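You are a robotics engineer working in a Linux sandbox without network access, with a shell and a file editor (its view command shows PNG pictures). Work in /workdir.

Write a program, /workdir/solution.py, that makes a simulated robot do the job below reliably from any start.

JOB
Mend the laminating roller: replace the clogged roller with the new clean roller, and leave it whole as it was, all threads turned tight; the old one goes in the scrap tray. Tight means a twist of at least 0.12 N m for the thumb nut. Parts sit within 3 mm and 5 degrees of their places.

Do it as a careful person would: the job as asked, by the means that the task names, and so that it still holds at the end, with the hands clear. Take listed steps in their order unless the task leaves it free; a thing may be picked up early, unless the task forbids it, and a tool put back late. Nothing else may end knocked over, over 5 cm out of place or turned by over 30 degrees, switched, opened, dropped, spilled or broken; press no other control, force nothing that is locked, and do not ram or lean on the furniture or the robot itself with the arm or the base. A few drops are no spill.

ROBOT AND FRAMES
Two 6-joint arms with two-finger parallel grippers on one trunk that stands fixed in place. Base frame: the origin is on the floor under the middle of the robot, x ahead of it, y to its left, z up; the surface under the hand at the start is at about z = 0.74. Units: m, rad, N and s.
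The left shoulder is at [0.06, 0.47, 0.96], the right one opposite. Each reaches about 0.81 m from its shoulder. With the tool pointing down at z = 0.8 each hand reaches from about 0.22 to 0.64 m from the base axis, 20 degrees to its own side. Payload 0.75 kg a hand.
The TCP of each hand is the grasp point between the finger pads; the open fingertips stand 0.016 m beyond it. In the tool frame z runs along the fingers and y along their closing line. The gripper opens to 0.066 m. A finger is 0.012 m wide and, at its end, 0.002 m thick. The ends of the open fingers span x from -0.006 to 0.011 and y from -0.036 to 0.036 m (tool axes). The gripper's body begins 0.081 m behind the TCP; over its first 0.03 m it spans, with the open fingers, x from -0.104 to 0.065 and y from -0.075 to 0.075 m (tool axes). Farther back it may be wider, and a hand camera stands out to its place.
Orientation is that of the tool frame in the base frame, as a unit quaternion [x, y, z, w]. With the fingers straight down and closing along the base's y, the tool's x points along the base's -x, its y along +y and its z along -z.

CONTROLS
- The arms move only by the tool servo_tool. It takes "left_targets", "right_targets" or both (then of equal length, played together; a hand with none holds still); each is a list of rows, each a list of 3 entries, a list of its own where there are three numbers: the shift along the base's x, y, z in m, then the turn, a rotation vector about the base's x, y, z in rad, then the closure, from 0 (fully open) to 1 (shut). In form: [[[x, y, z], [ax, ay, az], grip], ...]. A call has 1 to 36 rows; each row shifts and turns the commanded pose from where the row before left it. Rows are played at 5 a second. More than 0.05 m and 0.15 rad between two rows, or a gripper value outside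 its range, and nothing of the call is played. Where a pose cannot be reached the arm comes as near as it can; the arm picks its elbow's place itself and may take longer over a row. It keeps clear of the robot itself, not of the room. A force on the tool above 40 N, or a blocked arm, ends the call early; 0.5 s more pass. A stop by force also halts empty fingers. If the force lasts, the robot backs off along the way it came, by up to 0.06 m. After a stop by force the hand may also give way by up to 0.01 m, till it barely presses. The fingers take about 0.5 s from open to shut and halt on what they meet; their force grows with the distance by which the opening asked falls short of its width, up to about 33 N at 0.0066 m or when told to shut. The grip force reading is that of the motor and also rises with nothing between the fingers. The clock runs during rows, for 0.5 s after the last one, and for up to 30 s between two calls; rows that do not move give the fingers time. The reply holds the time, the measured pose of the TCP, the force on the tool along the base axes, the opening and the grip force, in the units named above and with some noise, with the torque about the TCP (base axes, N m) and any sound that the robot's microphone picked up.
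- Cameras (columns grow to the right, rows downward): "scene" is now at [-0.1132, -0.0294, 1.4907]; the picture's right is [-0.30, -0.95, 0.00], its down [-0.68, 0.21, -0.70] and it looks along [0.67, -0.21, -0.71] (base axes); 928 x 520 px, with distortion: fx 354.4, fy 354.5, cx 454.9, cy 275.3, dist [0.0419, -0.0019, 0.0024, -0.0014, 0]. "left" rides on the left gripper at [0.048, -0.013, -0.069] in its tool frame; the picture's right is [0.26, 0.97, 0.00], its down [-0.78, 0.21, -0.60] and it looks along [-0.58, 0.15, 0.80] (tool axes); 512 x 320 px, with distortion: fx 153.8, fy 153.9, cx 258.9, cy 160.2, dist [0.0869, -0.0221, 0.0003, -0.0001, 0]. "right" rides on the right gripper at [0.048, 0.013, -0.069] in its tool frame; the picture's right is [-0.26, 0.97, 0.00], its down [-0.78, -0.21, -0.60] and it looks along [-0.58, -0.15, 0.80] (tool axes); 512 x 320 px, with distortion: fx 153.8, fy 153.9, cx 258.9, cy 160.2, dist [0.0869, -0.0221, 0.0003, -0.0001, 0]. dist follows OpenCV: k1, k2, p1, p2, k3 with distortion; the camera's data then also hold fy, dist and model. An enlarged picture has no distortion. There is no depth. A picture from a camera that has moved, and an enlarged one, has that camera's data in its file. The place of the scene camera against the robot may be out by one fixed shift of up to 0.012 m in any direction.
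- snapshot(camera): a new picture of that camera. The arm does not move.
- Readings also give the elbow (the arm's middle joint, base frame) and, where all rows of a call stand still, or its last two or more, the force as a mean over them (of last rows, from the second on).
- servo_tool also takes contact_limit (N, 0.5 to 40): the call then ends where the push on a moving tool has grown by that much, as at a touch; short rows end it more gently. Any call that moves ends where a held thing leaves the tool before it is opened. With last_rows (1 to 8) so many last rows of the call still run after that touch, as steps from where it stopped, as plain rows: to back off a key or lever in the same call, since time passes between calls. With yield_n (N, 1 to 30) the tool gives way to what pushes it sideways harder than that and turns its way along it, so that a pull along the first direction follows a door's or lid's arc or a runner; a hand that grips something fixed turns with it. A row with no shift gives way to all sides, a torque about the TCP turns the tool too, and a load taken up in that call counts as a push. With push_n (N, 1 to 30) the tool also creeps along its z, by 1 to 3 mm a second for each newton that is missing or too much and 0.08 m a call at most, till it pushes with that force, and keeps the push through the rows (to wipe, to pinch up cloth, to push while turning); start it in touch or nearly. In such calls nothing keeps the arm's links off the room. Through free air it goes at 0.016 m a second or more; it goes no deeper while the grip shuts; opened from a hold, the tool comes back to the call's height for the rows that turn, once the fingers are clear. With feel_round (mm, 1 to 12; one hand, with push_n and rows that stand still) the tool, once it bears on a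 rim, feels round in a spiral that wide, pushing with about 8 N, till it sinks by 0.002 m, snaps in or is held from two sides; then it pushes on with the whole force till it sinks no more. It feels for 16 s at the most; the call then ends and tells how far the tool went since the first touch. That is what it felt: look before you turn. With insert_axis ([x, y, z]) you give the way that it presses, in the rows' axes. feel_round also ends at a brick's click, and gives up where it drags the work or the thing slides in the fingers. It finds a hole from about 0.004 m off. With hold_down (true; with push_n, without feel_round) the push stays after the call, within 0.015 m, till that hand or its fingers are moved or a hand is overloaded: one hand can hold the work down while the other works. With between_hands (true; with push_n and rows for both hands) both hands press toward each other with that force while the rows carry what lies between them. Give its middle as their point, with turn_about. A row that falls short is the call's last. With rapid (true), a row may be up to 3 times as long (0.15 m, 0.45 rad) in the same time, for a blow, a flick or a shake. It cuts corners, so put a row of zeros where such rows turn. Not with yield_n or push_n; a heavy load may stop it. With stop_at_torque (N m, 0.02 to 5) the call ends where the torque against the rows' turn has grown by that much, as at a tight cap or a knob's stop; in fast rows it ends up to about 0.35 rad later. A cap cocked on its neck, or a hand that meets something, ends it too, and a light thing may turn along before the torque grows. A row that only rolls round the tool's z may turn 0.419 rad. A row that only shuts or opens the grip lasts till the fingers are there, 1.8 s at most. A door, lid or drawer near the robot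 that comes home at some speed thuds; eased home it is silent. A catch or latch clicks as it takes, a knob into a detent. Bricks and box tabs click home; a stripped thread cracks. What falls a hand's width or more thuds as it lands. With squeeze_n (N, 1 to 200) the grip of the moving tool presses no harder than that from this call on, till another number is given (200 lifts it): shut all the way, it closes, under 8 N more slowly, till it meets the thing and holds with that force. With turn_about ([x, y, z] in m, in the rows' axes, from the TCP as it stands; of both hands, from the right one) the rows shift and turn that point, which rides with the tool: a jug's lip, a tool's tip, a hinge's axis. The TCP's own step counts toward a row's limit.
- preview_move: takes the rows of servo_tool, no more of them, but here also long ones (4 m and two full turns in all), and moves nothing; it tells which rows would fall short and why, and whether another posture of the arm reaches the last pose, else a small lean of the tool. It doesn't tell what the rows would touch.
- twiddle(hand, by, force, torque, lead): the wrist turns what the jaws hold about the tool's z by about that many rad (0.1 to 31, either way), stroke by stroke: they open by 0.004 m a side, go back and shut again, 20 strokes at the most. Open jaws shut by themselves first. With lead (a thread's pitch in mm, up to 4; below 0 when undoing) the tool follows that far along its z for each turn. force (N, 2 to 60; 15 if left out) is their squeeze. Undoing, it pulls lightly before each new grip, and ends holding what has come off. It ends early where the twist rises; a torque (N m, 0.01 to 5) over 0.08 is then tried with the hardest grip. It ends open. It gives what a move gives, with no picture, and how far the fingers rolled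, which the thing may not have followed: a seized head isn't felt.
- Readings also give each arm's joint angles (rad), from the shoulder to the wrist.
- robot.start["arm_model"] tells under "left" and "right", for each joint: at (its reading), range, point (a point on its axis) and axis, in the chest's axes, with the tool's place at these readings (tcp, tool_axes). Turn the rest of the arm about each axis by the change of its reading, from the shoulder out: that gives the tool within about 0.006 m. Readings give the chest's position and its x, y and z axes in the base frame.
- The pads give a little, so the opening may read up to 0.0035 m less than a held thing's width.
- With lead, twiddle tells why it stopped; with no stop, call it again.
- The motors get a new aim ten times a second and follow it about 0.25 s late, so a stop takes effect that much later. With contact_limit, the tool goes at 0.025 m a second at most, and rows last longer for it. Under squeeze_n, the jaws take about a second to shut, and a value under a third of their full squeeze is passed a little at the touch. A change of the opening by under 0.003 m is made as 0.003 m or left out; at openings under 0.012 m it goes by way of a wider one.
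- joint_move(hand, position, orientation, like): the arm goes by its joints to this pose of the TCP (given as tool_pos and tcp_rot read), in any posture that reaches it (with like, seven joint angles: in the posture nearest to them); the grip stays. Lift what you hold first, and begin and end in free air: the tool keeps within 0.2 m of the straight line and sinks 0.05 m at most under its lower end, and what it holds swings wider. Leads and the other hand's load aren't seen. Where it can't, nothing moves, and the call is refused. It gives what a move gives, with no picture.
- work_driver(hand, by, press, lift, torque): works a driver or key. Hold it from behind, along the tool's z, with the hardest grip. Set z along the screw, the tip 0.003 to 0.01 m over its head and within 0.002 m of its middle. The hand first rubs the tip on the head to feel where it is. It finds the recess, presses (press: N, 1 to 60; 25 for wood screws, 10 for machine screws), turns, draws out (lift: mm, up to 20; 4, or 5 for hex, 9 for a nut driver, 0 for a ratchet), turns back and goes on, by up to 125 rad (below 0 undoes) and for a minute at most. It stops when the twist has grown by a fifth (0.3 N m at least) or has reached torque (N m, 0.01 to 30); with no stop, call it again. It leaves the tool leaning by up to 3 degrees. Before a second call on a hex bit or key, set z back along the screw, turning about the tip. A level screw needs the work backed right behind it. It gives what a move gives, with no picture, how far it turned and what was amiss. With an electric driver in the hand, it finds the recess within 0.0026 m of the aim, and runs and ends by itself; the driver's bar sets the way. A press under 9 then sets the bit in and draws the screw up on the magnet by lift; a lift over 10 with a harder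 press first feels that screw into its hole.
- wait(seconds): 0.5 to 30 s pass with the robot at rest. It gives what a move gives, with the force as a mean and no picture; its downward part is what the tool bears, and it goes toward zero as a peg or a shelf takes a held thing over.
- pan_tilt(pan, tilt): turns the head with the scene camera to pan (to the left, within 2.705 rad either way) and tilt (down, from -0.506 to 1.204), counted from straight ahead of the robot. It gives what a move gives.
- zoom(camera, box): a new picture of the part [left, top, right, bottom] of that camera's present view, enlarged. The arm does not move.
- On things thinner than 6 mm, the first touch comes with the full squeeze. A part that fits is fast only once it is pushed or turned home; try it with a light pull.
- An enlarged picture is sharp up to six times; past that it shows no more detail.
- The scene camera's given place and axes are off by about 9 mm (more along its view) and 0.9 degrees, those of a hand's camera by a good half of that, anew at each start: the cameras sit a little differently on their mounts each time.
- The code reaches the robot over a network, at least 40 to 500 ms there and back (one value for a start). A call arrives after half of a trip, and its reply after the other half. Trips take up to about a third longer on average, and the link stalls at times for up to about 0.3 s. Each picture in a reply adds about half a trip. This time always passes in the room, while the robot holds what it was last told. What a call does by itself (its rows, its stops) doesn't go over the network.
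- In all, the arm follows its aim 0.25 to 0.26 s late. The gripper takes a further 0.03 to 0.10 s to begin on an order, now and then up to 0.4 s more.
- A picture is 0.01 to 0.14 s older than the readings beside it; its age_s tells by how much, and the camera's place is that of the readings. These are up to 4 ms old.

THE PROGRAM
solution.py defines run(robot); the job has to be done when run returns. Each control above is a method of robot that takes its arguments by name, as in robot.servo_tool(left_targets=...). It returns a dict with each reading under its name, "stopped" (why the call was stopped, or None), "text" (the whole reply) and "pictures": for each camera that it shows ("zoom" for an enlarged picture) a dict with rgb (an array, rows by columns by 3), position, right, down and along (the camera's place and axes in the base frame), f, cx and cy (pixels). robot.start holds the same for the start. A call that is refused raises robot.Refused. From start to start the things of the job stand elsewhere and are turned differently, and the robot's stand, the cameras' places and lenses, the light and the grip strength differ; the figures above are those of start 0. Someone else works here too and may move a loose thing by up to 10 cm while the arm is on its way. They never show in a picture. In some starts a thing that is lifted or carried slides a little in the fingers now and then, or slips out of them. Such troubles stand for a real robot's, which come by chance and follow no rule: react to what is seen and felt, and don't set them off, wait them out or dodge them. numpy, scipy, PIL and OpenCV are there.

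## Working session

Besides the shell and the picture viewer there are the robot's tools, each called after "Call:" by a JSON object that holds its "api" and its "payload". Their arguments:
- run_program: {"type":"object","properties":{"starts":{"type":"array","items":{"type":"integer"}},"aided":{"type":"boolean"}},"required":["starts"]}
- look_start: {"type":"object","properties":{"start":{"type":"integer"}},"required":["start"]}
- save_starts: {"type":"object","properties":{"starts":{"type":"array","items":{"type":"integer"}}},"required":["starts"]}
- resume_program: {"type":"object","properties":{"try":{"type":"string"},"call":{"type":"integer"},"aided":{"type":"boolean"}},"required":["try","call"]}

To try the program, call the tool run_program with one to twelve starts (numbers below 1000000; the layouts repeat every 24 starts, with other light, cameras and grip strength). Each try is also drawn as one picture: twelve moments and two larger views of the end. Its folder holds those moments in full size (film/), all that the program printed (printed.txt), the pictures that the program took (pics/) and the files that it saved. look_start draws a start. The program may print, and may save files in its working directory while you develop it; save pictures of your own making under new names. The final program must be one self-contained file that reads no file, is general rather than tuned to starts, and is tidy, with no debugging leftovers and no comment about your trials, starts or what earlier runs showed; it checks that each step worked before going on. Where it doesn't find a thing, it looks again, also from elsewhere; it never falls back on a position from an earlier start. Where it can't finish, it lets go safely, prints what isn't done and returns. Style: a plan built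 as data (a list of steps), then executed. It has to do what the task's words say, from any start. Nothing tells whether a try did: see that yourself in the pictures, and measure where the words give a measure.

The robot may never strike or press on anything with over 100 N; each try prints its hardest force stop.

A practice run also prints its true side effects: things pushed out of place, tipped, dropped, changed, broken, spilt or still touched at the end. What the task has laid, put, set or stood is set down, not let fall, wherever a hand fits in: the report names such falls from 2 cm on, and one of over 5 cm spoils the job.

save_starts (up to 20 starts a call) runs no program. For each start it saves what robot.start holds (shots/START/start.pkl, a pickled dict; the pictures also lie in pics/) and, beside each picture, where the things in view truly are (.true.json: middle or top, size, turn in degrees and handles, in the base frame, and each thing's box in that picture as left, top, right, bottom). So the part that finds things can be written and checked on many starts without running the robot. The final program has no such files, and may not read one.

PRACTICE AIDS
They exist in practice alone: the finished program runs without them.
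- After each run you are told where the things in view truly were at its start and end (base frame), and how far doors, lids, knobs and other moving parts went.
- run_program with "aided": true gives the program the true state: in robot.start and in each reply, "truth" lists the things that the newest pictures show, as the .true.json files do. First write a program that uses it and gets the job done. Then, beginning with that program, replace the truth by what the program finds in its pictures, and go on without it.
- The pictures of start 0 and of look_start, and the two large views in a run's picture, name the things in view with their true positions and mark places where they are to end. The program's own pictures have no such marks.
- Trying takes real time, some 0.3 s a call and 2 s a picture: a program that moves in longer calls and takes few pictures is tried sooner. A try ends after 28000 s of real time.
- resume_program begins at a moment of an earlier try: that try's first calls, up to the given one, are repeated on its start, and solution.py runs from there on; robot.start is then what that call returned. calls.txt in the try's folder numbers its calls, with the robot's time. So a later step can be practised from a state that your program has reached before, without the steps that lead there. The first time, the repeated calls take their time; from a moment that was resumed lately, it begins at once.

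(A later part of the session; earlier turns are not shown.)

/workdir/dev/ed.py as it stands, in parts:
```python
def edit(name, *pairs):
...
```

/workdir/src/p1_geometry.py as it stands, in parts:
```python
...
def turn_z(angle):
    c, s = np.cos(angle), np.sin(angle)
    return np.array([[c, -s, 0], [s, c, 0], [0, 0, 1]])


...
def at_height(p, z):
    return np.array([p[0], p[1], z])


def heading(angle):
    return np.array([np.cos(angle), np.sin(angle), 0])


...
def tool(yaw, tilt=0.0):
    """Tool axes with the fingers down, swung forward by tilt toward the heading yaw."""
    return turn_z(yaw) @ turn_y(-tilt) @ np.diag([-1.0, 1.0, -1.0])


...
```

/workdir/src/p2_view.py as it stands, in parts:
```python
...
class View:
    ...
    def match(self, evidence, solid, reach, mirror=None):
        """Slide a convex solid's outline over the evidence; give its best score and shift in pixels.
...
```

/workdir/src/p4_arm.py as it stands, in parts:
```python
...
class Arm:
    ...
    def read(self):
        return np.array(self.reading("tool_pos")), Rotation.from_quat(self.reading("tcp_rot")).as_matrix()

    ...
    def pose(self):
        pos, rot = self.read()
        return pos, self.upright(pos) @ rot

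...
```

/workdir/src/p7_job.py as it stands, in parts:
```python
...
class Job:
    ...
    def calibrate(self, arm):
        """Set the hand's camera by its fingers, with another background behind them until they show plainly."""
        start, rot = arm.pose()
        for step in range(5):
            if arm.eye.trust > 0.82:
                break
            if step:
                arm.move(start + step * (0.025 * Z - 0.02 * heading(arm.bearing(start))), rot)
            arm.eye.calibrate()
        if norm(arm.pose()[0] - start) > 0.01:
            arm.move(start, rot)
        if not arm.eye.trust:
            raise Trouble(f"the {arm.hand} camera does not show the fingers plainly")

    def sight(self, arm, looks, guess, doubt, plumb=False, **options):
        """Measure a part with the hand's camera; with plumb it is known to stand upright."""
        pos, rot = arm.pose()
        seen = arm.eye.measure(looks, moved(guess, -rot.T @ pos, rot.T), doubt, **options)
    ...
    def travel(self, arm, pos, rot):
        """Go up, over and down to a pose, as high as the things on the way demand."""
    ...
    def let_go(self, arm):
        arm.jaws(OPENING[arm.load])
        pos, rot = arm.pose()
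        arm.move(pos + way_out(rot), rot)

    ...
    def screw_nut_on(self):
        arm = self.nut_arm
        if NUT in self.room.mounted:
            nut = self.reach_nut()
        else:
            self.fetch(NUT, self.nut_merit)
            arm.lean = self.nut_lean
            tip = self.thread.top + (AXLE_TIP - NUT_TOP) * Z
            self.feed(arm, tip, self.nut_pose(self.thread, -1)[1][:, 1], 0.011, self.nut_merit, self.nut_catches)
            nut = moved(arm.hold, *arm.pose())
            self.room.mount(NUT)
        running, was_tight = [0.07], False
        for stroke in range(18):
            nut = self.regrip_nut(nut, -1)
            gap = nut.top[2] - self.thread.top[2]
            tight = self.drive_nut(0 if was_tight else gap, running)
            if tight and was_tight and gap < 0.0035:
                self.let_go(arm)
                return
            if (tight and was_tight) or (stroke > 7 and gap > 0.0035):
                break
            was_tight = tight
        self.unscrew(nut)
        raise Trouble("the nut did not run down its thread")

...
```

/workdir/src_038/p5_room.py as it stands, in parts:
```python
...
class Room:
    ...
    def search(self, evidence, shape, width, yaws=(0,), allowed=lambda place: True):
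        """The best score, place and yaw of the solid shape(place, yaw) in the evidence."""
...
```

```bash
cd /workdir; cp -r src src_040; cat src/p6_planner.py
```

```text
# ------------------------------------------------------------------- planning

def lattice(x, y, z):
    """Points all over the faces of a box given in millimetres."""
    axes = [np.linspace(a, b, int((b - a) / 16) + 2) for a, b in (x, y, z)]
    points = grid(*axes)
    return points[np.any((points == points.min(0)) | (points == points.max(0)), 1)] / 1000


def finger_points(closure):
    sections = [(15, -1, 9, 2), (3, -5, 11, 7), (-10, -9, 15, 13), (-25, -14, 20, 17), (-42, -20, 25, 22),
                (-60, -25, 31, 22)]
    return np.array([[x, side * (33 * (1 - closure) + y), z] for z, back, front, thick in sections
                     for x, y, side in product((back, front), (0, thick), (-1, 1))]) / 1000


FINGER_POINTS = finger_points(OPEN)
BODY_POINTS = np.vstack([lattice((-33, 33), (-76, 76), (-108, -78)), lattice((44, 67), (-24, 24), (-98, -74)),
                         lattice((-112, -60), (-22, 22), (-143, -102)), lattice((-35, 35), (-35, 35), (-235, -108))])
# Wire, handle and vice as boxes, in mm from the axle: along the handle, across it, and their height.
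FRAME = [(0, 46, -3, 3, 21), (41, 76, -3, 3, 67), (75, 190, -12, 12, 75), (108, 162, -28, 30, 80),
         (110, 162, -50, 0, 66), (92, 176, -62, 50, 16), (120, 150, -85, 0, 42), (95, 185, -82, -70, 40)]
DECK = Box(np.zeros(3), 0, (0.34, 1.3, 0.095))      # the robot's own, which carries its arms
CLUTTER_TOP = TABLE + 0.07
TRANSIT = 0.93      # the TCP's least height between two places of work

Stance = namedtuple("Stance", "score pos rot part")


def slanted(angle):
    """The direction in the tool frame that is up when the fingers are swung forward by this angle."""
    return np.array([-np.sin(angle), 0, -np.cos(angle)])


def slant(hold):
    return np.arccos(-hold.axis[2])


def hold_at(axis, depth, x, z):
    """A part with this axis in the tool frame, gripped at this depth under its top by this place on the pads."""
    return Part(np.array([x, 0, z]) + depth * axis, axis)


STANDING_HOLDS = [hold_at(slanted(a), 0.030, 0.002, 0.002) for a in (0.6, 0.45, 0.75, 0.9)]
CRAMPED_HOLDS = [hold_at(slanted(a), 0.016, 0.002, 0.008) for a in (0.1, 0.35, 0.6, 0.85, 1.05)]
LYING_HOLDS = [hold_at(slanted(a), 0.018, 0.002, 0.008) for a in (1.05, 1.2, 0.9)]
LYING_HOLDS += [hold_at(slanted(a), depth, 0.002, 0.011) for a in (1.2, 1.4, 1.6, 1.8) for depth in (0.015, 0.037, 0.06)]
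TURNING_HOLD = hold_at(-Z, 0.004, 0.001, 0.008)         # the nut near the wrist's axis
NUT_HOLDS = [hold_at(slanted(a), 0.004, 0.0028, 0.008 if a else 0.007)
             for a in (0, 0.3, -0.3, 0.55, -0.55, 0.72, -0.72, 0.88, -0.88, 1.2, -1.2, 1.57, -1.57, 1.9, -1.9, 2.3, -2.3)]
UPTURNED_HOLDS = [hold_at(-slanted(a), 0.0007, 0.004 + 0.005 * np.sign(a), 0.015) for a in (0.9, 0.8, -0.7, -0.78)]
UPTURNED_HOLDS += [hold_at(-slanted(a), 0.002, 0.004 + 0.008 * a, 0.015) for a in (0, 0.3, -0.3, 0.55, -0.55)]


def holds_for(name, part):
    if name == NUT:
        return UPTURNED_HOLDS if part.axis[2] < -0.8 else NUT_HOLDS
    return STANDING_HOLDS + CRAMPED_HOLDS if is_standing(part) else LYING_HOLDS


def alike(hold, other, angle):
    return hold.axis @ other.axis > np.cos(angle) and norm(hold.top - other.top) < 0.004 + 0.04 * angle


def is_standing(part):
    return part.axis[2] > 0.8


def frame(axis, side):
    side = unit(side - (side @ axis) * axis)
    return np.c_[axis, side, np.cross(axis, side)]


def pose_for(hold, part, side):
    """The tool pose in which the held part lies on this one, with the jaws closing along side."""
    rot = frame(part.axis, side) @ frame(hold.axis, Y).T
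    return part.top - rot @ hold.top, rot


def way_out(rot):
    """From a grip to the place where the hand waits and looks."""
    return 0.035 * Z - rot[:, 2] * (0.015 + 0.045 * min(norm(rot[:2, 2]), 0.56))


class Space:
    """The solid things on the bench, for keeping the hand clear of them while it handles one part."""

    def __init__(self, room, handled=None, at_axle=False):
        boxes = [DECK]
        for start, end, right, left, top in FRAME if at_axle else FRAME + [(-13, 13, -13, 13, 120)]:
            middle = room.axle + turn_z(room.handle) @ [start + end, right + left, 0] / 2000
            boxes.append(Box(middle, room.handle, np.array([end - start, left - right, top]) / 1000))
        if room.tray:
            middle, yaw, size = room.tray
            for wall in ([1, 0, 0], [-1, 0, 0], [0, 1, 0], [0, -1, 0]):
                boxes.append(Box(middle + turn_z(yaw) @ (wall * size / 2), yaw, np.where(wall, 0.004, size)))
        if room.stand:
            boxes += [room.stand, Box(room.stand.middle, 0, (0.008, 0.008, 0.031))]
        for name, part in room.parts.items():
            if name != handled and name not in room.mounted:
                length = KINDS[name].length
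                size = (0.025, 0.025, length + 0.004) if is_standing(part) else (max(length, 0.025), 0.025, 0.028)
                boxes.append(Box(below_top(part, length / 2), np.arctan2(part.axis[1], part.axis[0]), size))
        # Whatever stands beyond the bench's left edge is taken to be as tall as a tool chest.
        boxes.append(Box(np.array([room.axle[0] + 0.35, room.left_edge() + 0.34, 0]), 0, (1.0, 0.6, 0.23)))
        self.middles = np.array([box.middle[:2] for box in boxes])
        self.turns = np.array([turn_z(box.yaw)[:2, :2] for box in boxes])
        self.sizes = np.array([box.size for box in boxes])
        self.leaflet, self.clutter = room.leaflet, room.clutter()
        self.hand = np.vstack([finger_points(OPENING[handled]), BODY_POINTS])

    def distances(self, points):
        local = np.abs((points[None, :, :2] - self.middles[:, None]) @ self.turns) - self.sizes[:, None, :2] / 2
        over = points[None, :, 2] - TABLE - self.sizes[:, 2:]
        nearest = np.sqrt((np.maximum(local, 0) ** 2).sum(2) + np.maximum(over, 0) ** 2).min(0)
        cells = np.clip(np.round((points - MAP[0, 0]) / CELL).astype(int), 0, np.array(MAP.shape) - 1)
        nearest = np.minimum(nearest, np.maximum(self.clutter[cells[:, 0], cells[:, 1]], points[:, 2] - CLUTTER_TOP))
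        if self.leaflet:
            ahead = (self.leaflet[0] - points) @ self.leaflet[1] + LEAFLET_LEAN * (points[:, 2] - TABLE)
            nearest = np.minimum(nearest, np.maximum(ahead, points[:, 2] - LEAFLET_TOP))
        return nearest

    def clearance(self, pos, rot):
        points = pos + self.hand @ rot.T
        heights = points[:, 2] - TABLE
        heights[:len(FINGER_POINTS)] *= 6       # fingertips have to come close to the bench
        return min(self.distances(points).min(), heights.min())

    def rate(self, hand, pos, rot, lift=0.0):
        """How good a pose is for gripping or setting down, or None where it will not do."""
        waiting = pos + way_out(rot)
        stretch = max(norm(wrist(hand, p, rot)) for p in (pos, pos + lift * Z))
        q = inverse(hand, pos, rot)
        if stretch > WRIST_REACH - 0.006 or q[1] > 1.215:
            return None
        if abs(q[3]) > 1.7 or not 0.35 < q[4] < 1.95 or abs(q[5]) > 2.7:
            return None
        room = min(self.clearance(p, rot) for p in (pos, waiting, at_height(waiting, TRANSIT)))
        if room < 0.003:
            return None
        return (2 * min(room / 0.025, 1) - 0.6 * q[3] ** 2 - 0.1 * q[5] ** 2
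                - 25 * max(stretch - 0.57, 0) - 10 * max(q[1] - 1.16, 0) - 2 * max(0.6 - q[4], 0))

    def stance(self, hand, hold, parts, lift=0.0):
        """The best tool pose that puts the held part on one of these, or None."""
        found = []
        for rank, part in enumerate(parts):
            if abs(part.axis[2]) > 0.99:
                sides = [heading(a) for a in np.arange(32) * np.pi / 16]
            else:
                flat = unit(np.cross(Z, part.axis))
                sides = [turn(part.axis * a) @ flat * sign for a in (0, 0.15, -0.15, 0.28, -0.28) for sign in (1, -1)]
            for side in sides:
                pos, rot = pose_for(hold, part, side)
                score = self.rate(hand, pos, rot, lift) if rot[2, 2] < 0 else None
                if score is not None:
                    found.append(Stance(score - 0.03 * rank - 3 * abs(side[2]), pos, rot, part))
        return max(found, key=lambda stance: stance.score, default=None)


def ends_of(name, part):
    """The ways in which a part can be taken: a lying roller has two ends that may become its top."""
    if name == NUT or is_standing(part):
        return [part]
    return [part, Part(below_top(part, ROLLER_LENGTH), -part.axis)]


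def free_spots(room, name, hand):
    """Places where a part can stand on bare bench, the best for this hand first.

    A roller goes in front of the axle.  The nut goes where it has most room all round, in easy reach.
    """
    spots, gaps = MAP[::2, ::2].reshape(-1, 3), room.gaps()[::2, ::2].ravel()
    clear = Space(room, name).distances(spots)
    free = (gaps > 0.035) & (clear > 0.045)
    for place in room.shunned:
        free &= norm(level(spots - place), axis=1) > 0.04
    if name == NUT:
        reach = norm(level(spots - SHOULDER[hand]), axis=1)
        cost = 0.1 * np.abs(reach - 0.42) + np.maximum(np.abs(reach - 0.43) - 0.13, 0) - np.minimum(gaps, clear)
    else:
        cost = norm(level(spots - room.axle) - [-0.1, 0.064 * SHOULDER[hand][1], 0], axis=1)
    return [standing(spot, KINDS[name].length) for spot in spots[free][np.argsort(cost[free])]]


def ways_to_rest(name, hold, spots):
    """Lists of poses in which a part may be let go at these spots, the most upright first."""
    yaws = np.arange(12) * np.pi / 6
    if name != NUT:
        return [spots[:60], [moved(spot, 0.008 * Z) for spot in spots[:20]],
                [lying(spot.top, yaw, ROLLER_LENGTH) for spot in spots[:20] for yaw in yaws]]
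    some = spots[:40:2] + spots[40::6]
    ways = [[resting_nut(spot.top, np.cos(tilt) * Z + np.sin(tilt) * heading(yaw)) for spot in some for yaw in yaws]
            for tilt in (0.35, np.pi / 4, np.pi / 2, 1.78) if abs(tilt - slant(hold)) < 0.95]
    return [spots] * int(slant(hold) < 0.95) + ways + [[resting_nut(spot.top, -Z) for spot in spots]]


def tray_spots(room, upright):
    """Places in the tray for a roller, standing or lying, the middle first."""
    middle, yaw, _ = room.tray
    steps = [(0, 0), (0.02, 0), (-0.02, 0), (0, 0.012), (0, -0.012)]
    if upright:
        return [standing(middle + turn_z(yaw) @ [x, y, 0], ROLLER_LENGTH, TRAY_FLOOR) for x, y in steps]
    return [lying(middle, yaw + a, ROLLER_LENGTH, TRAY_FLOOR) for a in (0, np.pi, 0.4, -0.4, np.pi + 0.4, np.pi - 0.4)]
```

```bash
cd /workdir && cat src/p1_geometry.py src/p5_room.py
```

```text
"""Replace the clogged roller of a laminating roller that is held in a vice.

The scene camera maps the bench, the hand cameras measure each part before and
after it is gripped, and a small planner picks grips that keep the hand clear
of everything else.  The job itself is the list PLAN at the end of the file.
"""
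from collections import namedtuple
from itertools import islice, product

import cv2
import numpy as np
from numpy.linalg import norm
from scipy.ndimage import map_coordinates
from scipy.spatial.transform import Rotation

# ------------------------------------------------------------------ the parts

TABLE = 0.74            # height of the bench top
RADIUS = 0.0123         # of rollers and nut
ROLLER_LENGTH = 0.075
NUT_HEIGHT = 0.014
NUT_HEAD = 0.008        # the knurled part; a narrower boss is under it
SEAT = 0.770            # height of the washer that a roller rests on
AXLE_TIP = 0.857
NUT_TOP = SEAT + ROLLER_LENGTH + 0.001 + NUT_HEIGHT
TRAY = np.array([0.130, 0.100, 0.032])
TRAY_FLOOR = TABLE + 0.004

X, Y, Z = np.eye(3)
Part = namedtuple("Part", "top axis")   # middle of the upper face, and the way it faces
Kind = namedtuple("Kind", "colour length")
NUT, OLD, NEW = "thumb nut", "clogged roller", "clean roller"
KINDS = {NUT: Kind("brass", NUT_HEIGHT), OLD: Kind("resin", ROLLER_LENGTH), NEW: Kind("steel", ROLLER_LENGTH)}


class Trouble(Exception):
    """A step did not work; it may be tried again."""


# ------------------------------------------------------------------- geometry

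def unit(v):
    return np.asarray(v, float) / norm(v)


def turn(vector):
    return Rotation.from_rotvec(np.array(vector, float)).as_matrix()


def turn_vector(matrix):
    return Rotation.from_matrix(matrix).as_rotvec()


def turn_y(angle):
    c, s = np.cos(angle), np.sin(angle)
    return np.array([[c, 0, s], [0, 1, 0], [-s, 0, c]])


def turn_z(angle):
    c, s = np.cos(angle), np.sin(angle)
    return np.array([[c, -s, 0], [s, c, 0], [0, 0, 1]])


def turn_between(a, b):
    """The smallest rotation that takes direction a to direction b."""
    w = np.cross(a, b)
    return turn(w / max(norm(w), 1e-12) * np.arctan2(norm(w), a @ b))


def across(a):
    """Two unit vectors square to a and to each other."""
    u = unit(np.cross(a, X if abs(a[0]) < 0.8 else Y))
    return u, np.cross(a, u)


def level(v):
    return np.asarray(v) * [1, 1, 0]


def at_height(p, z):
    return np.array([p[0], p[1], z])


def heading(angle):
    return np.array([np.cos(angle), np.sin(angle), 0])


def grid(*axes):
    return np.stack(np.meshgrid(*axes, indexing="ij"), -1).reshape(-1, len(axes))


def span(reach, step):
    return np.arange(-round(reach / step), round(reach / step) + 1) * step


def moved(part, shift, rot=np.eye(3)):
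    return Part(shift + rot @ part.top, rot @ part.axis)


def below_top(part, depth):
    return part.top - depth * part.axis


def tool(yaw, tilt=0.0):
    """Tool axes with the fingers down, swung forward by tilt toward the heading yaw."""
    return turn_z(yaw) @ turn_y(-tilt) @ np.diag([-1.0, 1.0, -1.0])


# ----------------------------------------------------------------- kinematics

SHOULDER = {"left": np.array([0.06, 0.47, 0.96]), "right": np.array([0.06, -0.47, 0.96])}
UPPER_ARM, ARM_BEND, FOREARM, HAND_LENGTH = 0.30594, 0.1974, 0.3, 0.1997
WRIST_REACH = 0.598
JOINT_ENDS = np.array([np.inf, np.inf, np.inf, 2.9, 2.1, 2.95])     # a little short of the true ones


def forward(hand, q):
    upper = turn_z(q[0]) @ turn_y(q[1] + ARM_BEND)
    fore = turn_z(q[0]) @ turn_y(q[1] + q[2])
    rot = fore @ turn_z(q[3]) @ turn_y(q[4]) @ turn_z(q[5])
    return SHOULDER[hand] + UPPER_ARM * upper[:, 2] + FOREARM * fore[:, 2] + HAND_LENGTH * rot[:, 2], rot


def wrist(hand, pos, rot):
    """The wrist's place as seen from the shoulder."""
    return pos - HAND_LENGTH * rot[:, 2] - SHOULDER[hand]


def inverse(hand, pos, rot):
    w = wrist(hand, pos, rot)
    cos = np.clip((w @ w - UPPER_ARM ** 2 - FOREARM ** 2) / (2 * UPPER_ARM * FOREARM), -1, 0.9995)
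    bend = np.arccos(cos)
    waist = np.arctan2(w[1], w[0])
    lift = np.arctan2(norm(w[:2]), w[2]) - np.arctan2(FOREARM * np.sin(bend), UPPER_ARM + FOREARM * cos)
    m = (turn_z(waist) @ turn_y(lift + bend)).T @ rot
    return np.array([waist, lift - ARM_BEND, bend + ARM_BEND, np.arctan2(m[1, 2], m[0, 2]),
                     np.arccos(np.clip(m[2, 2], -1, 1)), np.arctan2(m[2, 1], -m[2, 0])])


def jacobian(hand, q):
    pos, rot = forward(hand, q)
    moved = [forward(hand, q + step) for step in 1e-6 * np.eye(6)]
    return np.array([np.r_[p - pos, turn_vector(r @ rot.T)] for p, r in moved]).T / 1e-6


def within_reach(hand, pos, rot):
    """The same tool axes, turned as far as the arm's length and the wrist's range demand."""
    out = pos - SHOULDER[hand]
    cos = (out @ out + HAND_LENGTH ** 2 - WRIST_REACH ** 2) / (2 * norm(out) * HAND_LENGTH)
    excess = np.arccos(rot[:, 2] @ unit(out)) - np.arccos(np.clip(cos, -1, 1))
    if excess > 0:
        rot = turn(unit(np.cross(rot[:, 2], out)) * excess) @ rot
    return forward(hand, np.clip(inverse(hand, pos, rot), -JOINT_ENDS, JOINT_ENDS))[1]


# ------------------------------------------------------------------ the bench

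Box = namedtuple("Box", "middle yaw size")      # stands on the bench; size is length, width, height
STAND = np.array([0.070, 0.060, 0.012])
LEAFLET_LEAN = 0.36                             # how far the leaflet recedes for each metre of height
LEAFLET_TOP = 1.01
CELL = 0.01
MAP = grid(np.arange(0.15, 0.8, CELL), span(0.75, CELL), [TABLE]).reshape(-1, 151, 3)
CELLS = MAP.reshape(-1, 3)


def standing(place, length, floor=TABLE):
    return Part(at_height(place, floor + length), Z)


def lying(middle, yaw, length, floor=TABLE):
    return Part(at_height(middle, floor + RADIUS) + heading(yaw) * length / 2, heading(yaw))


def resting_nut(place, axis):
    sin, cos = norm(axis[:2]), axis[2]
    height = max(radius * sin + depth * cos for radius, depth in ((RADIUS, 0), (RADIUS, NUT_HEAD), (0.006, NUT_HEIGHT)))
    return Part(at_height(place + axis * NUT_HEIGHT / 2, TABLE + height), axis)


def settled(nut):
    """The rest that the nut sinks into when it is let go on the bench."""
    tilt = min(NUT_RESTS, key=lambda rest: abs(rest - np.arccos(nut.axis[2])))
    axis = np.cos(tilt) * Z + np.sin(tilt) * heading(np.arctan2(nut.axis[1], nut.axis[0]))
    return resting_nut(below_top(nut, NUT_HEIGHT / 2), axis)


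class Room:
    """Where things are on the bench, as the scene camera shows them."""

    def __init__(self):
        self.axle = self.handle = self.leaflet = self.tray = self.stand = None
        self.parts = {}                                 # name -> Part, for those not in a hand
        self.mounted = set()                            # those that are on the axle
        self.green = np.zeros(len(CELLS), bool)         # cells last seen as bare bench
        self.bench = np.empty((0, 1, 2), np.float32)    # the bench's outline
        self.shunned = []                               # places where setting down has failed
        self.view = None

    def search(self, evidence, shape, width, yaws=(0,), allowed=lambda place: True):
        """The best score, place and yaw of the solid shape(place, yaw) in the evidence."""
        view = self.view
        level_z = shape(np.zeros(3), 0).mean(0)[2]
        pixels = int(width * view.scale(view.on_level(np.array(view.hidden.shape[::-1]) / 2, level_z)))
        blobs = cv2.blur(evidence, (pixels, pixels)) - 0.5 * cv2.blur(evidence, (3 * pixels, 3 * pixels))
        best, tried = (-1.0, None, 0.0), 0
        for _ in range(40):
            _, peak, _, seed = cv2.minMaxLoc(blobs)
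            if peak < 0 or tried == 6:
                break
            cv2.circle(blobs, seed, pixels, -2, -1)
            place = view.on_level(np.array(seed), level_z)
            if not allowed(place):
                continue
            tried += 1
            step = np.pi / len(yaws)
            options = yaws
            for reach in (int(0.04 * view.scale(place)), 8, 4):
                (score, shift), yaw = max(((view.match(evidence, shape(place, a), reach), a) for a in options),
                                          key=lambda found: found[0][0])
                place = view.on_level(view.project(place) + shift, level_z)
                step /= 3
                options = yaw + span(2 * step, step) if len(yaws) > 1 else yaws
            if score > best[0] and allowed(place):
                best = (score, place, yaw)
        return best

    def find_frame(self):
        """Find the axle by the clogged roller and its nut, and the way the handle runs from it."""
        view = self.view
        brass = view.evidence("brass")

        def has_nut(place):
            return view.match(brass, cylinder(standing(place, NUT_TOP - TABLE), 0.01), 25)[0] > 0.4

        score, place, _ = self.search(view.evidence("resin", "brass"),
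                                      lambda p, _: cylinder(standing(p, NUT_TOP - TABLE), NUT_TOP - SEAT), 0.024)
        if score < 0.5 or not has_nut(place):
            raise Trouble("the laminating roller is not in view")
        self.axle = at_height(place, 0)
        red = view.evidence("red")
        self.handle = max(span(np.pi, 0.03), key=lambda a: view.match(
            red, cylinder(Part(self.axle + 0.19 * heading(a) + 0.802 * Z, heading(a)), 0.115), 2)[0])
        self.mount(NUT)
        self.mount(OLD)

    def find_leaflet(self):
        """Find the foot line of the leaflet, which stands behind the work."""
        view = self.view
        paper = view.evidence("paper")
        lines = grid(self.axle[0] + np.arange(0.06, 0.35, 0.003), span(0.4, 0.02))
        normals = np.array([heading(a) for a in lines[:, 1]])
        feet = np.c_[lines[:, 0], np.full(len(lines), self.axle[1]), np.full(len(lines), TABLE)]
        points = feet[:, None] + span(0.15, 0.005)[None, :, None] * np.cross(Z, normals)[:, None]
        scores = sum(view.sample(paper, view.project(points + d * normals[:, None])).mean(1) * np.sign(d)
                     for d in (-0.03, -0.015, -0.004, 0.004, 0.015, 0.03)) / 6
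        best = np.argmax(scores)
        if scores[best] > 0.35:
            self.leaflet = (feet[best], normals[best])

    def find_bench(self):
        view = self.view
        pixels = view.project(CELLS)
        bare = view.sample(cv2.erode(view.evidence("bench"), np.ones((5, 5))), pixels) > 0
        self.green = np.where(view.shows(pixels), bare, self.green)
        corners = CELLS[self.green][:, None, :2].astype(np.float32)
        self.bench = cv2.convexHull(np.vstack([self.bench, corners]))

    def gaps(self, also_free=False):
        """A map of how far it is from each cell to the nearest one that is not bare bench."""
        free = self.green | also_free
        for name in set(self.parts) - self.mounted:
            free |= norm(level(CELLS - self.parts[name].top), axis=1) < 0.04
        free = cv2.morphologyEx(free.reshape(MAP.shape[:2]).astype(np.uint8), cv2.MORPH_CLOSE, np.ones((3, 3)))
        return cv2.distanceTransform(free, cv2.DIST_L2, 5) * CELL

    def clutter(self):
        """A map of how far it is to the things that stand past the vice and are no part of the job."""
        return self.gaps((CELLS[:, 1] > self.axle[1] - 0.26) | (CELLS[:, 0] < self.bench[..., 0].min() + 0.04))

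    def left_edge(self):
        return self.bench[..., 1].max()

    def on_bench(self, place):
        if norm(level(place - self.axle)) > 0.48 or (self.leaflet and (place - self.leaflet[0]) @ self.leaflet[1] > 0):
            return False
        return cv2.pointPolygonTest(self.bench, (float(place[0]), float(place[1])), True) > -0.01

    def in_tray(self, place):
        return self.tray is not None and all(
            np.abs(turn_z(-self.tray.yaw) @ (place - self.tray.middle))[:2] < TRAY[:2] / 2 - 0.005)

    def find_box(self, colour, size, width):
        score, place, yaw = self.search(self.view.evidence(colour), lambda p, a: block(p, a, size), width,
                                        np.arange(12) * np.pi / 12, self.on_bench)
        return Box(at_height(place, TABLE), yaw, size) if score > 0.4 else None

    def shows_bore(self, part):
        """How plainly a dark hole shows in the middle of the part's top, from 0 to 1."""
        centres = part.top + grid(span(0.004, 0.001), span(0.003, 0.001), [0])
        ring = np.array([np.zeros(3)] + [0.007 * heading(a) for a in np.arange(8) * np.pi / 4])
        shades = self.view.sample(self.view.image, self.view.project(centres[:, None] + ring)).mean(2)
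        return np.clip((np.percentile(shades[:, 1:], 25, axis=1) - shades[:, 0]).max() / 0.1, 0, 1)

    def find_part(self, name):
        """A loose part, standing or lying, or None."""
        colour, length = KINDS[name]
        evidence = self.view.evidence(colour)
        score, place, _ = self.search(evidence, lambda p, _: cylinder(standing(p, length), length), 0.02,
                                      allowed=self.on_bench)
        up = standing(place, length) if score > 0.4 else None
        if name == NUT:
            return up and resting_nut(place, self.parts[NUT].axis if NUT in self.parts else Z)
        flat, middle, yaw = self.search(evidence, lambda p, a: cylinder(lying(p, a, length), length), 0.02,
                                        np.arange(12) * np.pi / 12, self.on_bench)
        if up and score + 0.2 * self.shows_bore(up) > flat + 0.1:
            return up
        return lying(middle, yaw, length) if flat > 0.4 else up

    def on_axle(self, name):
        """Whether the picture shows this part on the axle."""
        colour, length = KINDS[name]
        seat = self.seat(name)
        return self.view.match(self.view.evidence(colour), cylinder(seat, length),
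                               int(0.008 * self.view.scale(seat.top)))[0] > 0.5

    def seat(self, name):
        return Part(self.axle + NUT_TOP * Z, Z) if name == NUT else standing(self.axle, ROLLER_LENGTH, SEAT)

    def mount(self, name):
        self.mounted.add(name)
        self.parts[name] = self.seat(name)

    def forget(self, name):
        self.mounted.discard(name)
        self.parts.pop(name, None)

    def shift(self, by):
        self.axle = self.axle + by
        self.bench = self.bench + by[:2].astype(np.float32)
        self.parts = {name: moved(part, by) for name, part in self.parts.items()}
        self.leaflet = self.leaflet and (self.leaflet[0] + by, self.leaflet[1])
        self.tray, self.stand = (box and box._replace(middle=box.middle + by) for box in (self.tray, self.stand))

    def update(self, view, held=None):
        """Take in a new picture.  What it does not show keeps its last place; the names seen are returned."""
        self.view = view
        if self.axle is None:
            self.find_frame()
        self.find_bench()
        self.find_leaflet()
        for name in self.mounted:
            view.hide(cylinder(self.parts[name], KINDS[name].length), 2)
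        self.tray = self.find_box("tray", TRAY, 0.09) or self.tray
        self.stand = self.find_box("resin", STAND, 0.05) or self.stand
        if self.stand:
            view.hide(block(*self.stand), 2)
        seen = set(self.mounted)
        for name in set(KINDS) - self.mounted - {held}:
            part = self.find_part(name)
            if part:
                self.parts[name] = part
                seen.add(name)
        return seen
```

```bash
cd /workdir && cat dev/ed.py && cat dev/chain.py && cat build.sh && cat > /tmp/e1.py <<'EOF'
exec(open('dev/ed.py').read())
edit('p7_job.py',
(('''        start, rot = arm.pose()
        for step in range(5):
''','''        if not arm.eye.trust:
'''),
'''        if arm.eye.trust > 0.82:
            return
        start, rot = arm.pose()
        bearing = arm.bearing(start)
        arm.eye.calibrate()
        for roll in (1.3, 2.4, 0, -1.3, -2.4):
            if arm.eye.trust > 0.9:
                break
            self.travel(arm, at_height(start - 0.08 * heading(bearing), 1.02), tool(bearing) @ turn_z(roll))
            arm.eye.calibrate()
        if norm(arm.pose()[0] - start) > 0.01:
            self.travel(arm, start, rot)
'''))
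EOF
python3 /tmp/e1.py; grep -n -A20 "def calibrate" src/p7_job.py
```

```text
def edit(name, *pairs):
    p='/workdir/src/'+name; s=open(p).read()
    for old,new in pairs:
        if isinstance(old,tuple):
            a=s.index(old[0]); b=s.index(old[1],a+1) if old[1] else len(s); s=s[:a]+new+s[b:]
        else:
            assert s.count(old)==1,(s.count(old),old); s=s.replace(old,new)
    open(p,'w').write(s)
import sys,pickle,glob,time; sys.path.insert(0,'/workdir')
import solution as S
from solution import *
S._log=lambda *a:None
rng=np.random.default_rng(int(sys.argv[1])); N=int(sys.argv[2]); R=float(sys.argv[3])
story=[]
def grip(self,arm,name,hold,stance):
    arm.load,arm.hold=name,hold; self.room.forget(name); story.append('%s%.1f'%(arm.hand[0],slant(hold))); return None
def place(self,arm,goals):
    st=Space(self.room,arm.load).stance(arm.hand,arm.hold,goals())
    if st is None: raise Trouble('no place')
    p=settled(st.part); self.room.parts[NUT]=resting_nut(below_top(p,.007)+rng.normal(0,.003,3),turn_z(rng.normal(0,.08))@p.axis); arm.load=None
    story.append('>%.0f'%(57.3*np.arccos(p.axis[2])))
Job.grip=grip; Job.place=place; Job.find=lambda s,n:None
tot=bad=0
for f in sys.argv[4:]:
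    out=[]
    for k in range(N):
        job=S._thaw(pickle.load(open(f'runs/{f}/step6.pkl','rb'))['job']); S._upgrade(job); room=job.room
        spot=free_spots(room,NUT,job.nut_arm.hand)[0].top; sp=Space(room,NUT)
        while True:
            d=R*np.sqrt(rng.random())*heading(rng.random()*6.28); p=at_height(spot+d,TABLE+.005)
            if sp.distances(p[None])[0]>.012 and room.on_bench(p): break
        tilt=[0,np.pi/2,np.pi,np.pi/2,np.pi/4][k%5]
        room.parts[NUT]=resting_nut(p,np.cos(tilt)*Z+np.sin(tilt)*heading(rng.random()*6.28))
        story.clear(); t0=time.time(); tot+=1
        try: job.fetch(NUT,job.nut_merit); e=''
        except Trouble as t: e=' FAIL %s at %s'%(str(t)[:12],((p-room.axle)[:2]*1000).round()); bad+=1
        out.append('[%.0f %s%s %.0fs]'%(tilt*57.3,''.join(story),e,time.time()-t0))
    print(f[-3:],' '.join(out),flush=True)
print(bad,tot)
#!/bin/bash
# build.sh [clean] | build.sh RESUME STOP
cd /workdir; cat src/p[1-7]_*.py > solution.py
if [ "$1" != clean ]; then cat src/debug.py >> solution.py; echo "RESUME, STOP = ${1:-None}, ${2:-None}" >> solution.py; fi
python -c "import solution"
80:    def calibrate(self, arm):
81-        """Set the hand's camera by its fingers, with another background behind them until they show plainly."""
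82-        if arm.eye.trust > 0.82:
83-            return
84-        start, rot = arm.pose()
85-        bearing = arm.bearing(start)
86-        arm.eye.calibrate()
87-        for roll in (1.3, 2.4, 0, -1.3, -2.4):
88-            if arm.eye.trust > 0.9:
89-                break
90-            self.travel(arm, at_height(start - 0.08 * heading(bearing), 1.02), tool(bearing) @ turn_z(roll))
91-            arm.eye.calibrate()
92-        if norm(arm.pose()[0] - start) > 0.01:
93-            self.travel(arm, start, rot)
94-        if not arm.eye.trust:
95-            raise Trouble(f"the {arm.hand} camera does not show the fingers plainly")
96-
97-    def sight(self, arm, looks, guess, doubt, plumb=False, **options):
98-        """Measure a part with the hand's camera; with plumb it is known to stand upright."""
99-        pos, rot = arm.pose()
100-        seen = arm.eye.measure(looks, moved(guess, -rot.T @ pos, rot.T), doubt, **options)
```

```bash
cd /workdir && grep -h "  look " runs/040_start129/log.txt | cut -c1-220; for s in 120 121 122 123 124 125 126 127 128 130 131; do echo $s; grep -h "  look " runs/040_start$s/log.txt | grep -o "'clean[^]]*\]" | tr '\n' ' ' | sed 's/\.0//g; s/clean//g'; echo; done
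```

```text
  look 1 axle [418.  -29.4] tray [392.6  76.5] stand [517.1 110. ] {'clean': [630.0, -180.0, 752.0]}
  look 2 axle [423.8 -23.6] tray [394.5  80.8] stand [523. 116.] {'clean?': [636.0, -174.0, 752.0]}
  look 3 axle [423.8 -23.6] tray [392.5  80.7] stand [523. 116.] {'clean': [573.0, 47.0, 752.0]}
  look 4 axle [423.8 -23.6] tray [395.5  81.6] stand [523. 116.] {'clean': [573.0, 47.0, 752.0], 'thumb?': [370.0, -310.0, 747.0]}
  look 5 axle [423.8 -23.6] tray [395.5  81.6] stand [523. 116.] {'clean?': [573.0, 47.0, 752.0], 'thumb': [371.0, -314.0, 747.0]}
  look 6 axle [423.8 -23.6] tray [395.5  81.6] stand [523. 116.] {'clean': [573.0, 47.0, 752.0], 'thumb': [371.0, -314.0, 747.0], 'clogg': [391.0, 77.0, 778.0]}
  look 7 axle [423.8 -23.6] tray [395.5  81.6] stand [523. 116.] {'clean': [573.0, 47.0, 752.0], 'thumb': [371.0, -314.0, 747.0], 'clogg': [391.0, 77.0, 778.0]}
  look 8 axle [423.8 -23.6] tray [395.5  81.6] stand [523. 116.] {'thumb': [371.0, -314.0, 747.0], 'clogg': [393.0, 79.0, 778.0]}
  look 9 axle [423.8 -23.6] tray [395.5  81.6] stand [523. 116.] {'thumb': [371.0, -314.0, 747.0], 'clogg': [392.0, 78.0, 778.0], 'clean?': [350.0, -30.0, 778.0]}
  look 10 axle [423.8 -23.6] tray [395.5  81.6] stand [523.  116.9] {'thumb': [371.0, -314.0, 747.0], 'clogg': [392.0, 78.0, 778.0]}
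  look 11 axle [423.8 -23.6] tray [395.5  81.6] stand [523. 116.] {'clogg': [392.0, 78.0, 778.0], 'thumb': [361.0, -256.0, 747.0]}
  look 12 axle [423.8 -23.6] tray [393.5  80.7] stand [523. 116.] {'clogg': [392.0, 78.0, 778.0]}
120
'': [484, -141, 778] '?': [500, -133, 778] '?': [500, -133, 778] '?': [500, -133, 778] '?': [500, -133, 778] '?': [500, -133, 778] '?': [500, -133, 778] '?': [270, -170, 778] 
121
'': [540, 5, 778] '?': [554, 4, 778] '': [549, 4, 778] '': [549, 4, 778] '': [550, 4, 778] '': [550, 4, 778] '': [550, 4, 778] 
122
'': [489, 29, 778] '': [487, 37, 778] '': [487, 37, 778] '': [488, 38, 778] '': [487, 37, 778] '': [488, 38, 778] '': [488, 38, 778] '?': [488, 38, 778] '?': [488, 38, 778] '?': [488, 38, 778] 
123
'': [473, 120, 778] '': [492, 113, 778] '': [492, 113, 778] '': [492, 113, 778] '?': [492, 113, 778] '?': [492, 113, 778] '?': [492, 113, 778] 
124
'': [369, 140, 778] '': [385, 146, 778] '?': [385, 146, 778] '?': [385, 146, 778] '': [385, 145, 778] '': [385, 146, 778] '': [385, 146, 778] 
125
'': [559, 3, 778] '?': [546, -5, 778] '': [546, -6, 778] '': [546, -6, 778] '': [546, -6, 778] '': [546, -6, 778] '': [546, -6, 778] 
126
'': [389, -84, 778] '': [403, -77, 778] '': [403, -77, 778] '': [403, -77, 778] '': [403, -78, 778] '': [403, -78, 778] '': [403, -78, 778] 
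127
'': [481, -142, 778] '': [270, -207, 778] 
128
'': [516, -172, 778] '': [508, -179, 778] '': [509, -179, 778] '': [508, -179, 778] '?': [508, -179, 778] '': [508, -180, 778] '': [507, -179, 778] '': [429, -151, 778] 
130
'': [516, -139, 778] '?': [515, -145, 778] '?': [515, -145, 778] '?': [515, -145, 778] '?': [515, -145, 778] '?': [515, -145, 778] '?': [515, -145, 778] 
131
'': [601, 1, 778] '?': [582, -6, 778] '': [581, -6, 778] '': [581, -6, 778] '': [581, -6, 778] '': [581, -6, 778] '': [581, -6, 778] 
```

```bash
cd /workdir && cat > /tmp/e2.py <<'EOF'
exec(open('dev/ed.py').read())
edit('p7_job.py',
('''            if tight and was_tight and gap < 0.0035:
                self.let_go(arm)
                return
            if (tight and was_tight) or (stroke > 7 and gap > 0.0035):
''','''            if tight and was_tight and (gap < 0.0035 or stroke > 6):    # it is down, or has run the thread's length
                self.let_go(arm)
                return
            if (tight and was_tight) or (stroke > 9 and gap > 0.0035):
'''))
EOF
python3 /tmp/e2.py && ./build.sh None None && cat dev/reachmap.py; grep -h "slipped out" runs/0[23]*/log.txt runs/040*/log.txt | cut -c1-120 | head -30
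```

```text
import sys,pickle,glob; sys.path.insert(0,'/workdir')
import solution as S
from solution import *
for f in sys.argv[1:]:
    job=S._thaw(pickle.load(open(f'runs/{f}/step6.pkl','rb'))['job']); S._upgrade(job); room=job.room
    sp=Space(room,NUT)
    print(f, (room.axle*1000).round(), 'leaflet x %.3f'%room.leaflet[0][0])
    for dx in np.arange(.12,-.121,-.02):
        row=''; row2=''
        for dy in np.arange(.12,-.121,-.02):
            p=room.axle+[dx,dy,0]
            if sp.distances(at_height(p,TABLE+.005)[None])[0]<.005 or not room.on_bench(p): row+='# '; row2+='# '; continue
            ok=lambda part,H: any(sp.stance(a.hand,h,[part]) for h in H for a in job.arms)
            row+='. ' if ok(resting_nut(p,Z),NUT_HOLDS[:9]) else 'X '
            row2+='%d '%sum(ok(resting_nut(p,heading(y)),NUT_HOLDS[3::2]) for y in np.arange(8)*np.pi/4)
        print(row,'   ',row2)
## TROUBLE in recover call 156 : the clogged roller slipped out of the fingers
## TROUBLE in screw_nut_on call 248 : the thumb nut slipped out of the fingers
## TROUBLE in screw_nut_on call 303 : the thumb nut slipped out of the fingers
## TROUBLE in take_nut_off call 94 : the thumb nut slipped out of the fingers
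## TROUBLE in screw_nut_on call 244 : the thumb nut slipped out of the fingers
## TROUBLE in screw_nut_on call 382 : the thumb nut slipped out of the fingers
## TROUBLE in screw_nut_on call 483 : the thumb nut slipped out of the fingers
## TROUBLE in screw_nut_on call 540 : the thumb nut slipped out of the fingers
## TROUBLE in put_clean_roller_on call 193 : the clean roller slipped out of the fingers
## TROUBLE in screw_nut_on call 299 : the thumb nut slipped out of the fingers
## TROUBLE in screw_nut_on call 378 : the thumb nut slipped out of the fingers
## TROUBLE in screw_nut_on call 537 : the thumb nut slipped out of the fingers
## TROUBLE in screw_nut_on call 218 : the thumb nut slipped out of the fingers
## TROUBLE in screw_nut_on call 246 : the thumb nut slipped out of the fingers
## TROUBLE in screw_nut_on call 513 : the thumb nut slipped out of the fingers
## TROUBLE in put_clean_roller_on call 247 : the clean roller slipped out of the fingers
```

```bash
cd /workdir && time python3 dev/reachmap.py 040_start120 040_start122 040_start125 040_start128
```

```text
040_start120 [ 427. -131.    0.] leaflet x 0.580
# # # . . . . . . . . . .      # # # 2 7 5 6 7 7 7 7 7 7 
# # # . . . . . . . . . .      # # # 5 5 5 4 6 7 5 6 7 7 
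# # # . . . . . . . . . .      # # # 2 5 5 5 5 7 7 7 7 8 
# # # . . . . . . . . . X      # # # 5 3 3 3 4 6 7 2 0 0 
. . . . . . . . . . X # #      2 2 2 2 4 3 2 2 3 1 0 # # 
. . . . . X . . . X # # #      8 7 6 3 2 0 0 0 1 0 # # # 
. . X X . . # # # # # # #      2 2 2 0 0 0 # # # # # # # 
# # # # X . . . . . X # #      # # # # 0 0 2 0 1 1 0 # # 
. X X # X . . . . . X # #      2 0 0 # 0 2 2 4 4 3 0 # # 
. . . # X . . . . . . # #      2 2 2 # 0 5 5 6 6 6 2 # # 
# . . # X . . . . . . # #      # 2 2 # 1 8 7 7 7 7 4 # # 
. X X # . . . . . . . . .      2 0 0 # 2 7 7 7 7 7 7 4 3 
# # # # . . . . . . . . .      # # # # 3 7 7 7 7 7 7 7 7 
040_start122 [427.  73.   0.] leaflet x 0.595
# # . . . . . . . . . . .      # # 2 8 7 6 4 5 4 1 1 0 2 
# # X . . . . . . . . . .      # # 0 7 7 6 4 3 3 3 3 1 2 
# # # . . . . . . . X X X      # # # 7 7 6 4 2 0 0 0 0 1 
# # # . . . . . . X X X X      # # # 7 6 4 4 0 0 0 0 0 0 
. . . . . . . . X X X # #      3 3 5 6 5 3 0 0 0 0 0 # # 
. . . . . . X X X X # # #      8 8 8 7 5 2 0 0 0 0 # # # 
. . . . . . # # # # # # #      8 8 8 6 4 2 # # # # # # # 
. . . . X X X X X X X # #      7 7 7 2 1 0 0 0 0 0 0 # # 
. . . # # # # # X . X # #      7 7 4 # # # # # 0 0 0 # # 
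. . . # X X X X X X # # #      7 7 2 # 0 0 0 0 0 0 # # # 
. . . # X . # # . X # # #      7 7 3 # 0 1 # # 2 1 # # # 
. . . . . . # # . X # X .      7 7 3 2 0 2 # # 0 0 # 0 2 
. . . . . X X X . . # . .      7 7 4 2 2 0 0 0 2 2 # 2 8 
040_start125 [429. -36.   0.] leaflet x 0.648
# # # . . . . . . . . . .      # # # 2 2 2 4 4 5 6 7 8 8 
# # # . . . . . . . . . .      # # # 3 3 3 2 2 7 6 7 7 7 
# # # . . . . . . . . . .      # # # 3 4 2 2 4 5 6 5 4 4 
# # . . . . . . . . . # #      # # 3 4 2 1 3 2 6 5 2 # # 
. . . . . . X . . X X # #      3 3 5 4 4 1 0 0 0 0 0 # # 
. . . . . . X X X X # # #      7 7 7 5 3 0 0 0 0 0 # # # 
. . . . . X # # # # # # #      3 3 3 1 0 0 # # # # # # # 
# # # # X X . . . . X # #      # # # # 0 0 2 0 1 1 0 # # 
. X X # X . . . . . X # #      1 0 0 # 0 1 2 4 6 5 0 # # 
# X X # X . . . . . . # #      # 0 0 # 0 2 6 7 7 8 2 # # 
# # . # X . . . . . . # X      # # 2 # 1 6 8 8 8 8 4 # 0 
. . X . . . . . . . . . .      2 1 0 2 3 7 8 8 8 8 7 4 4 
# # # # . . . . . . . . .      # # # # 1 8 8 8 8 8 8 7 7 
040_start128 [ 526. -128.    0.] leaflet x 0.703
# # # X X X . . . X . . .      # # # 0 0 0 0 1 2 3 1 1 2 
# # # X X X X X . . . . .      # # # 0 0 0 0 0 2 0 1 4 4 
# # # X X X X X . . X X .      # # # 0 0 0 0 0 0 3 0 1 0 
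# # # X X X X X . X . # #      # # # 0 0 0 0 0 0 0 0 # # 
. X X X X X X X X X X # #      0 0 0 0 0 0 0 0 0 0 0 # # 
X X X X X X X X X X # # #      0 0 0 0 0 0 0 0 0 0 # # # 
X X X X X X # # # # # # #      0 0 0 0 0 0 # # # # # # # 
# # # # X X . . . . X # #      # # # # 0 0 2 0 1 1 0 # # 
. X X . . X . . . . X # #      2 0 0 2 2 0 2 4 5 4 0 # # 
# # . . . . . . . . . # #      # # 2 2 2 0 5 7 7 7 2 # # 
# # . . . . . . . . . # X      # # 2 2 3 5 8 8 8 7 4 # 0 
. . X . . . . . . . . . .      1 1 0 2 3 6 8 8 8 8 7 4 4 
# # # # . . . . . . . . .      # # # # 2 8 8 7 7 7 7 7 7 
real	2m36.273s
user	2m36.288s
sys	0m0.136s
```

```bash
cd /workdir && cat > dev/drops.py <<'EOF'
import re,glob,sys
for f in sorted(sum((glob.glob('runs/'+a+'*/log.txt') for a in sys.argv[1:]),[])):
    L=open(f).read().split('\n'); axle=None
    for i,l in enumerate(L):
        m=re.search(r'axle \[(.*?)\]',l)
        if m: axle=m[1]
        if 'slipped out' in l or 'left the tool' in l and l.startswith('##'):
            prev=[x for x in L[max(i-3,0):i] if re.match(r'\d+ \d+ [lr] ',x)]
            nxt=[x for x in L[i:] if x.startswith('  look')][:2]
            rest=[x for x in L[i:] if x.startswith('  rest')][:1]
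            name='thumb' if 'nut' in l.split(':')[-1] else 'cl'
            print(f[5:-8],l.split(':')[-1][5:18],re.sub(r'\s+',' ',prev[-1]).split(' F ')[0] if prev else '','| axle',re.sub(r'\s+',' ',axle or ''),'|',[re.findall(r"'%s[^\]]*\]"%name,x) for x in nxt][:1], rest and rest[0][-12:])
EOF
python3 dev/drops.py 02 03 04 | sed 's/\.0//g' | cut -c1-220; grep -c "" /dev/null; for r in 026 027 028 036 037 038 040; do echo -n "$r: "; for d in runs/${r}_*; do n=$(grep -c "shifted in the\|slipped out" $d/log.txt); echo -n "${d##*start}:$n "; done; echo; done
```

```text
026_start57 clogged rolle 156 288 l recover/move [427.4 -39. 986.1] | axle 426.8 -25.1 | [["'clean': [573, 38, 752]"]] []
027_start50 thumb nut sli 248 433 l pick/move [328.9 189.7 811.7] | axle 426.9 71.4 | [["'thumb': [337, 192, 747]"]] []
027_start55 held thing le 92 157 r unscrew/roll [ 436.9 -138.9 871. ] | axle  430.9 -138.  | [[]] []
027_start55 held thing le 111 200 r unscrew/roll [ 432.7 -141.8 870.8] | axle  430.9 -138.  | [[]] []
027_start64 thumb nut sli 303 480 r pick/move [ 310.1 -132.5 809.6] | axle 424.7 -78.  | [["'thumb': [310, -129, 747]"]] []
027_start67 thumb nut sli 94 183 r travel/move [ 368.8 -154.9 821.7] | axle  473.8 -132.7 | [["'thumb': [369, -153, 747]"]] []
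028_start89 held thing le 93 175 l unscrew/push [421.6 10.8 906.8] | axle 435.2 14.  | [] []
036_start101 thumb nut sli 244 403 r travel/move [269.1 -27.7 882.1] | axle 429.1 -36.3 | [["'thumb': [283, -64, 747]"]] '0.72'] None
036_start101 thumb nut sli 382 692 r pick/move [288.3 -72.1 812.9] | axle 429.1 -36.3 | [["'thumb': [290, -77, 747]"]] ), 'tilt 0')
036_start101 thumb nut sli 483 863 r nut_catches/roll [427.8 -38.9 903.1] | axle 429.1 -36.3 | [["'thumb': [564, -141, 747]"]]  'tilt 180')
036_start101 thumb nut sli 540 990 r pick/move [323.7 -59.1 807.9] | axle 429.1 -36.3 | [] []
036_start102 clean roller  193 344 r travel/move [396.8 -77.2 913.9] | axle 476.3 -83.  | [["'clogg': [398, 44, 778]", "'clean': [328, -91, 752]"]] []
036_start105 thumb nut sli 299 516 r pick/move [332.1 -67.1 804.8] | axle 426.9 -25.1 | [["'thumb': [311, -57, 747]"]] , 'tilt 90')
036_start105 thumb nut sli 378 686 r travel/move [270.4 -24.4 829.6] | axle 426.9 -25.1 | [["'thumb': [278, -11, 747]"]]  'tilt 180')
036_start105 thumb nut sli 537 1035 r pick/move [285. -53.9 807.4] | axle 426.9 -25.1 | [["'thumb': [270, -57, 747]"]]  'tilt 180')
036_start106 thumb nut sli 218 349 r pick/move [ 331.3 -107.4 807.8] | axle 428.7 -81.1 | [["'thumb': [354, -122, 747]"]] , 'tilt 90')
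036_start99 thumb nut sli 246 458 l nut_catches/roll [422.4 73.1 902.3] | axle 424.6 70.4 | [["'thumb': [600, 22, 747]"]]  'tilt 180')
036_start99 thumb nut sli 513 1033 l pick/move [329.9 213.7 812.2] | axle 424.6 70.4 | [[]] , 'tilt 90')
038_start105 clean roller  247 441 l travel/move [538.5 53.7 914.2] | axle 426.3 -25.1 | [["'clogg': [401, 78, 778]", "'clean': [579, -47, 752]"]] ), 'tilt 0')
038_start89 held thing le 98 178 l nut_is_fast/push [421. 11.2 904.3] | axle 434.4 13.9 | [["'clean': [298, -65, 778]"]]  'tilt 180')
0
026: 48:0 56:0 57:1 63:0 66:0 68:0 
027: 50:1 52:0 54:0 55:0 57:0 58:0 64:1 67:1 68:0 70:0 
028: 75:0 77:0 81:0 83:0 84:0 85:0 86:0 89:0 93:0 95:0 
036: 100:0 101:4 102:1 103:0 104:0 105:3 106:1 107:0 96:0 97:0 98:0 99:2 
037: 108:0 109:0 110:0 111:0 112:0 113:0 114:0 115:0 116:0 117:0 118:0 119:0 
038: 101:0 102:0 104:0 105:1 106:0 83:0 89:0 93:0 99:0 
040: 120:0 121:0 122:0 123:0 124:0 125:0 126:0 127:1 128:0 129:0 130:0 131:0 
```

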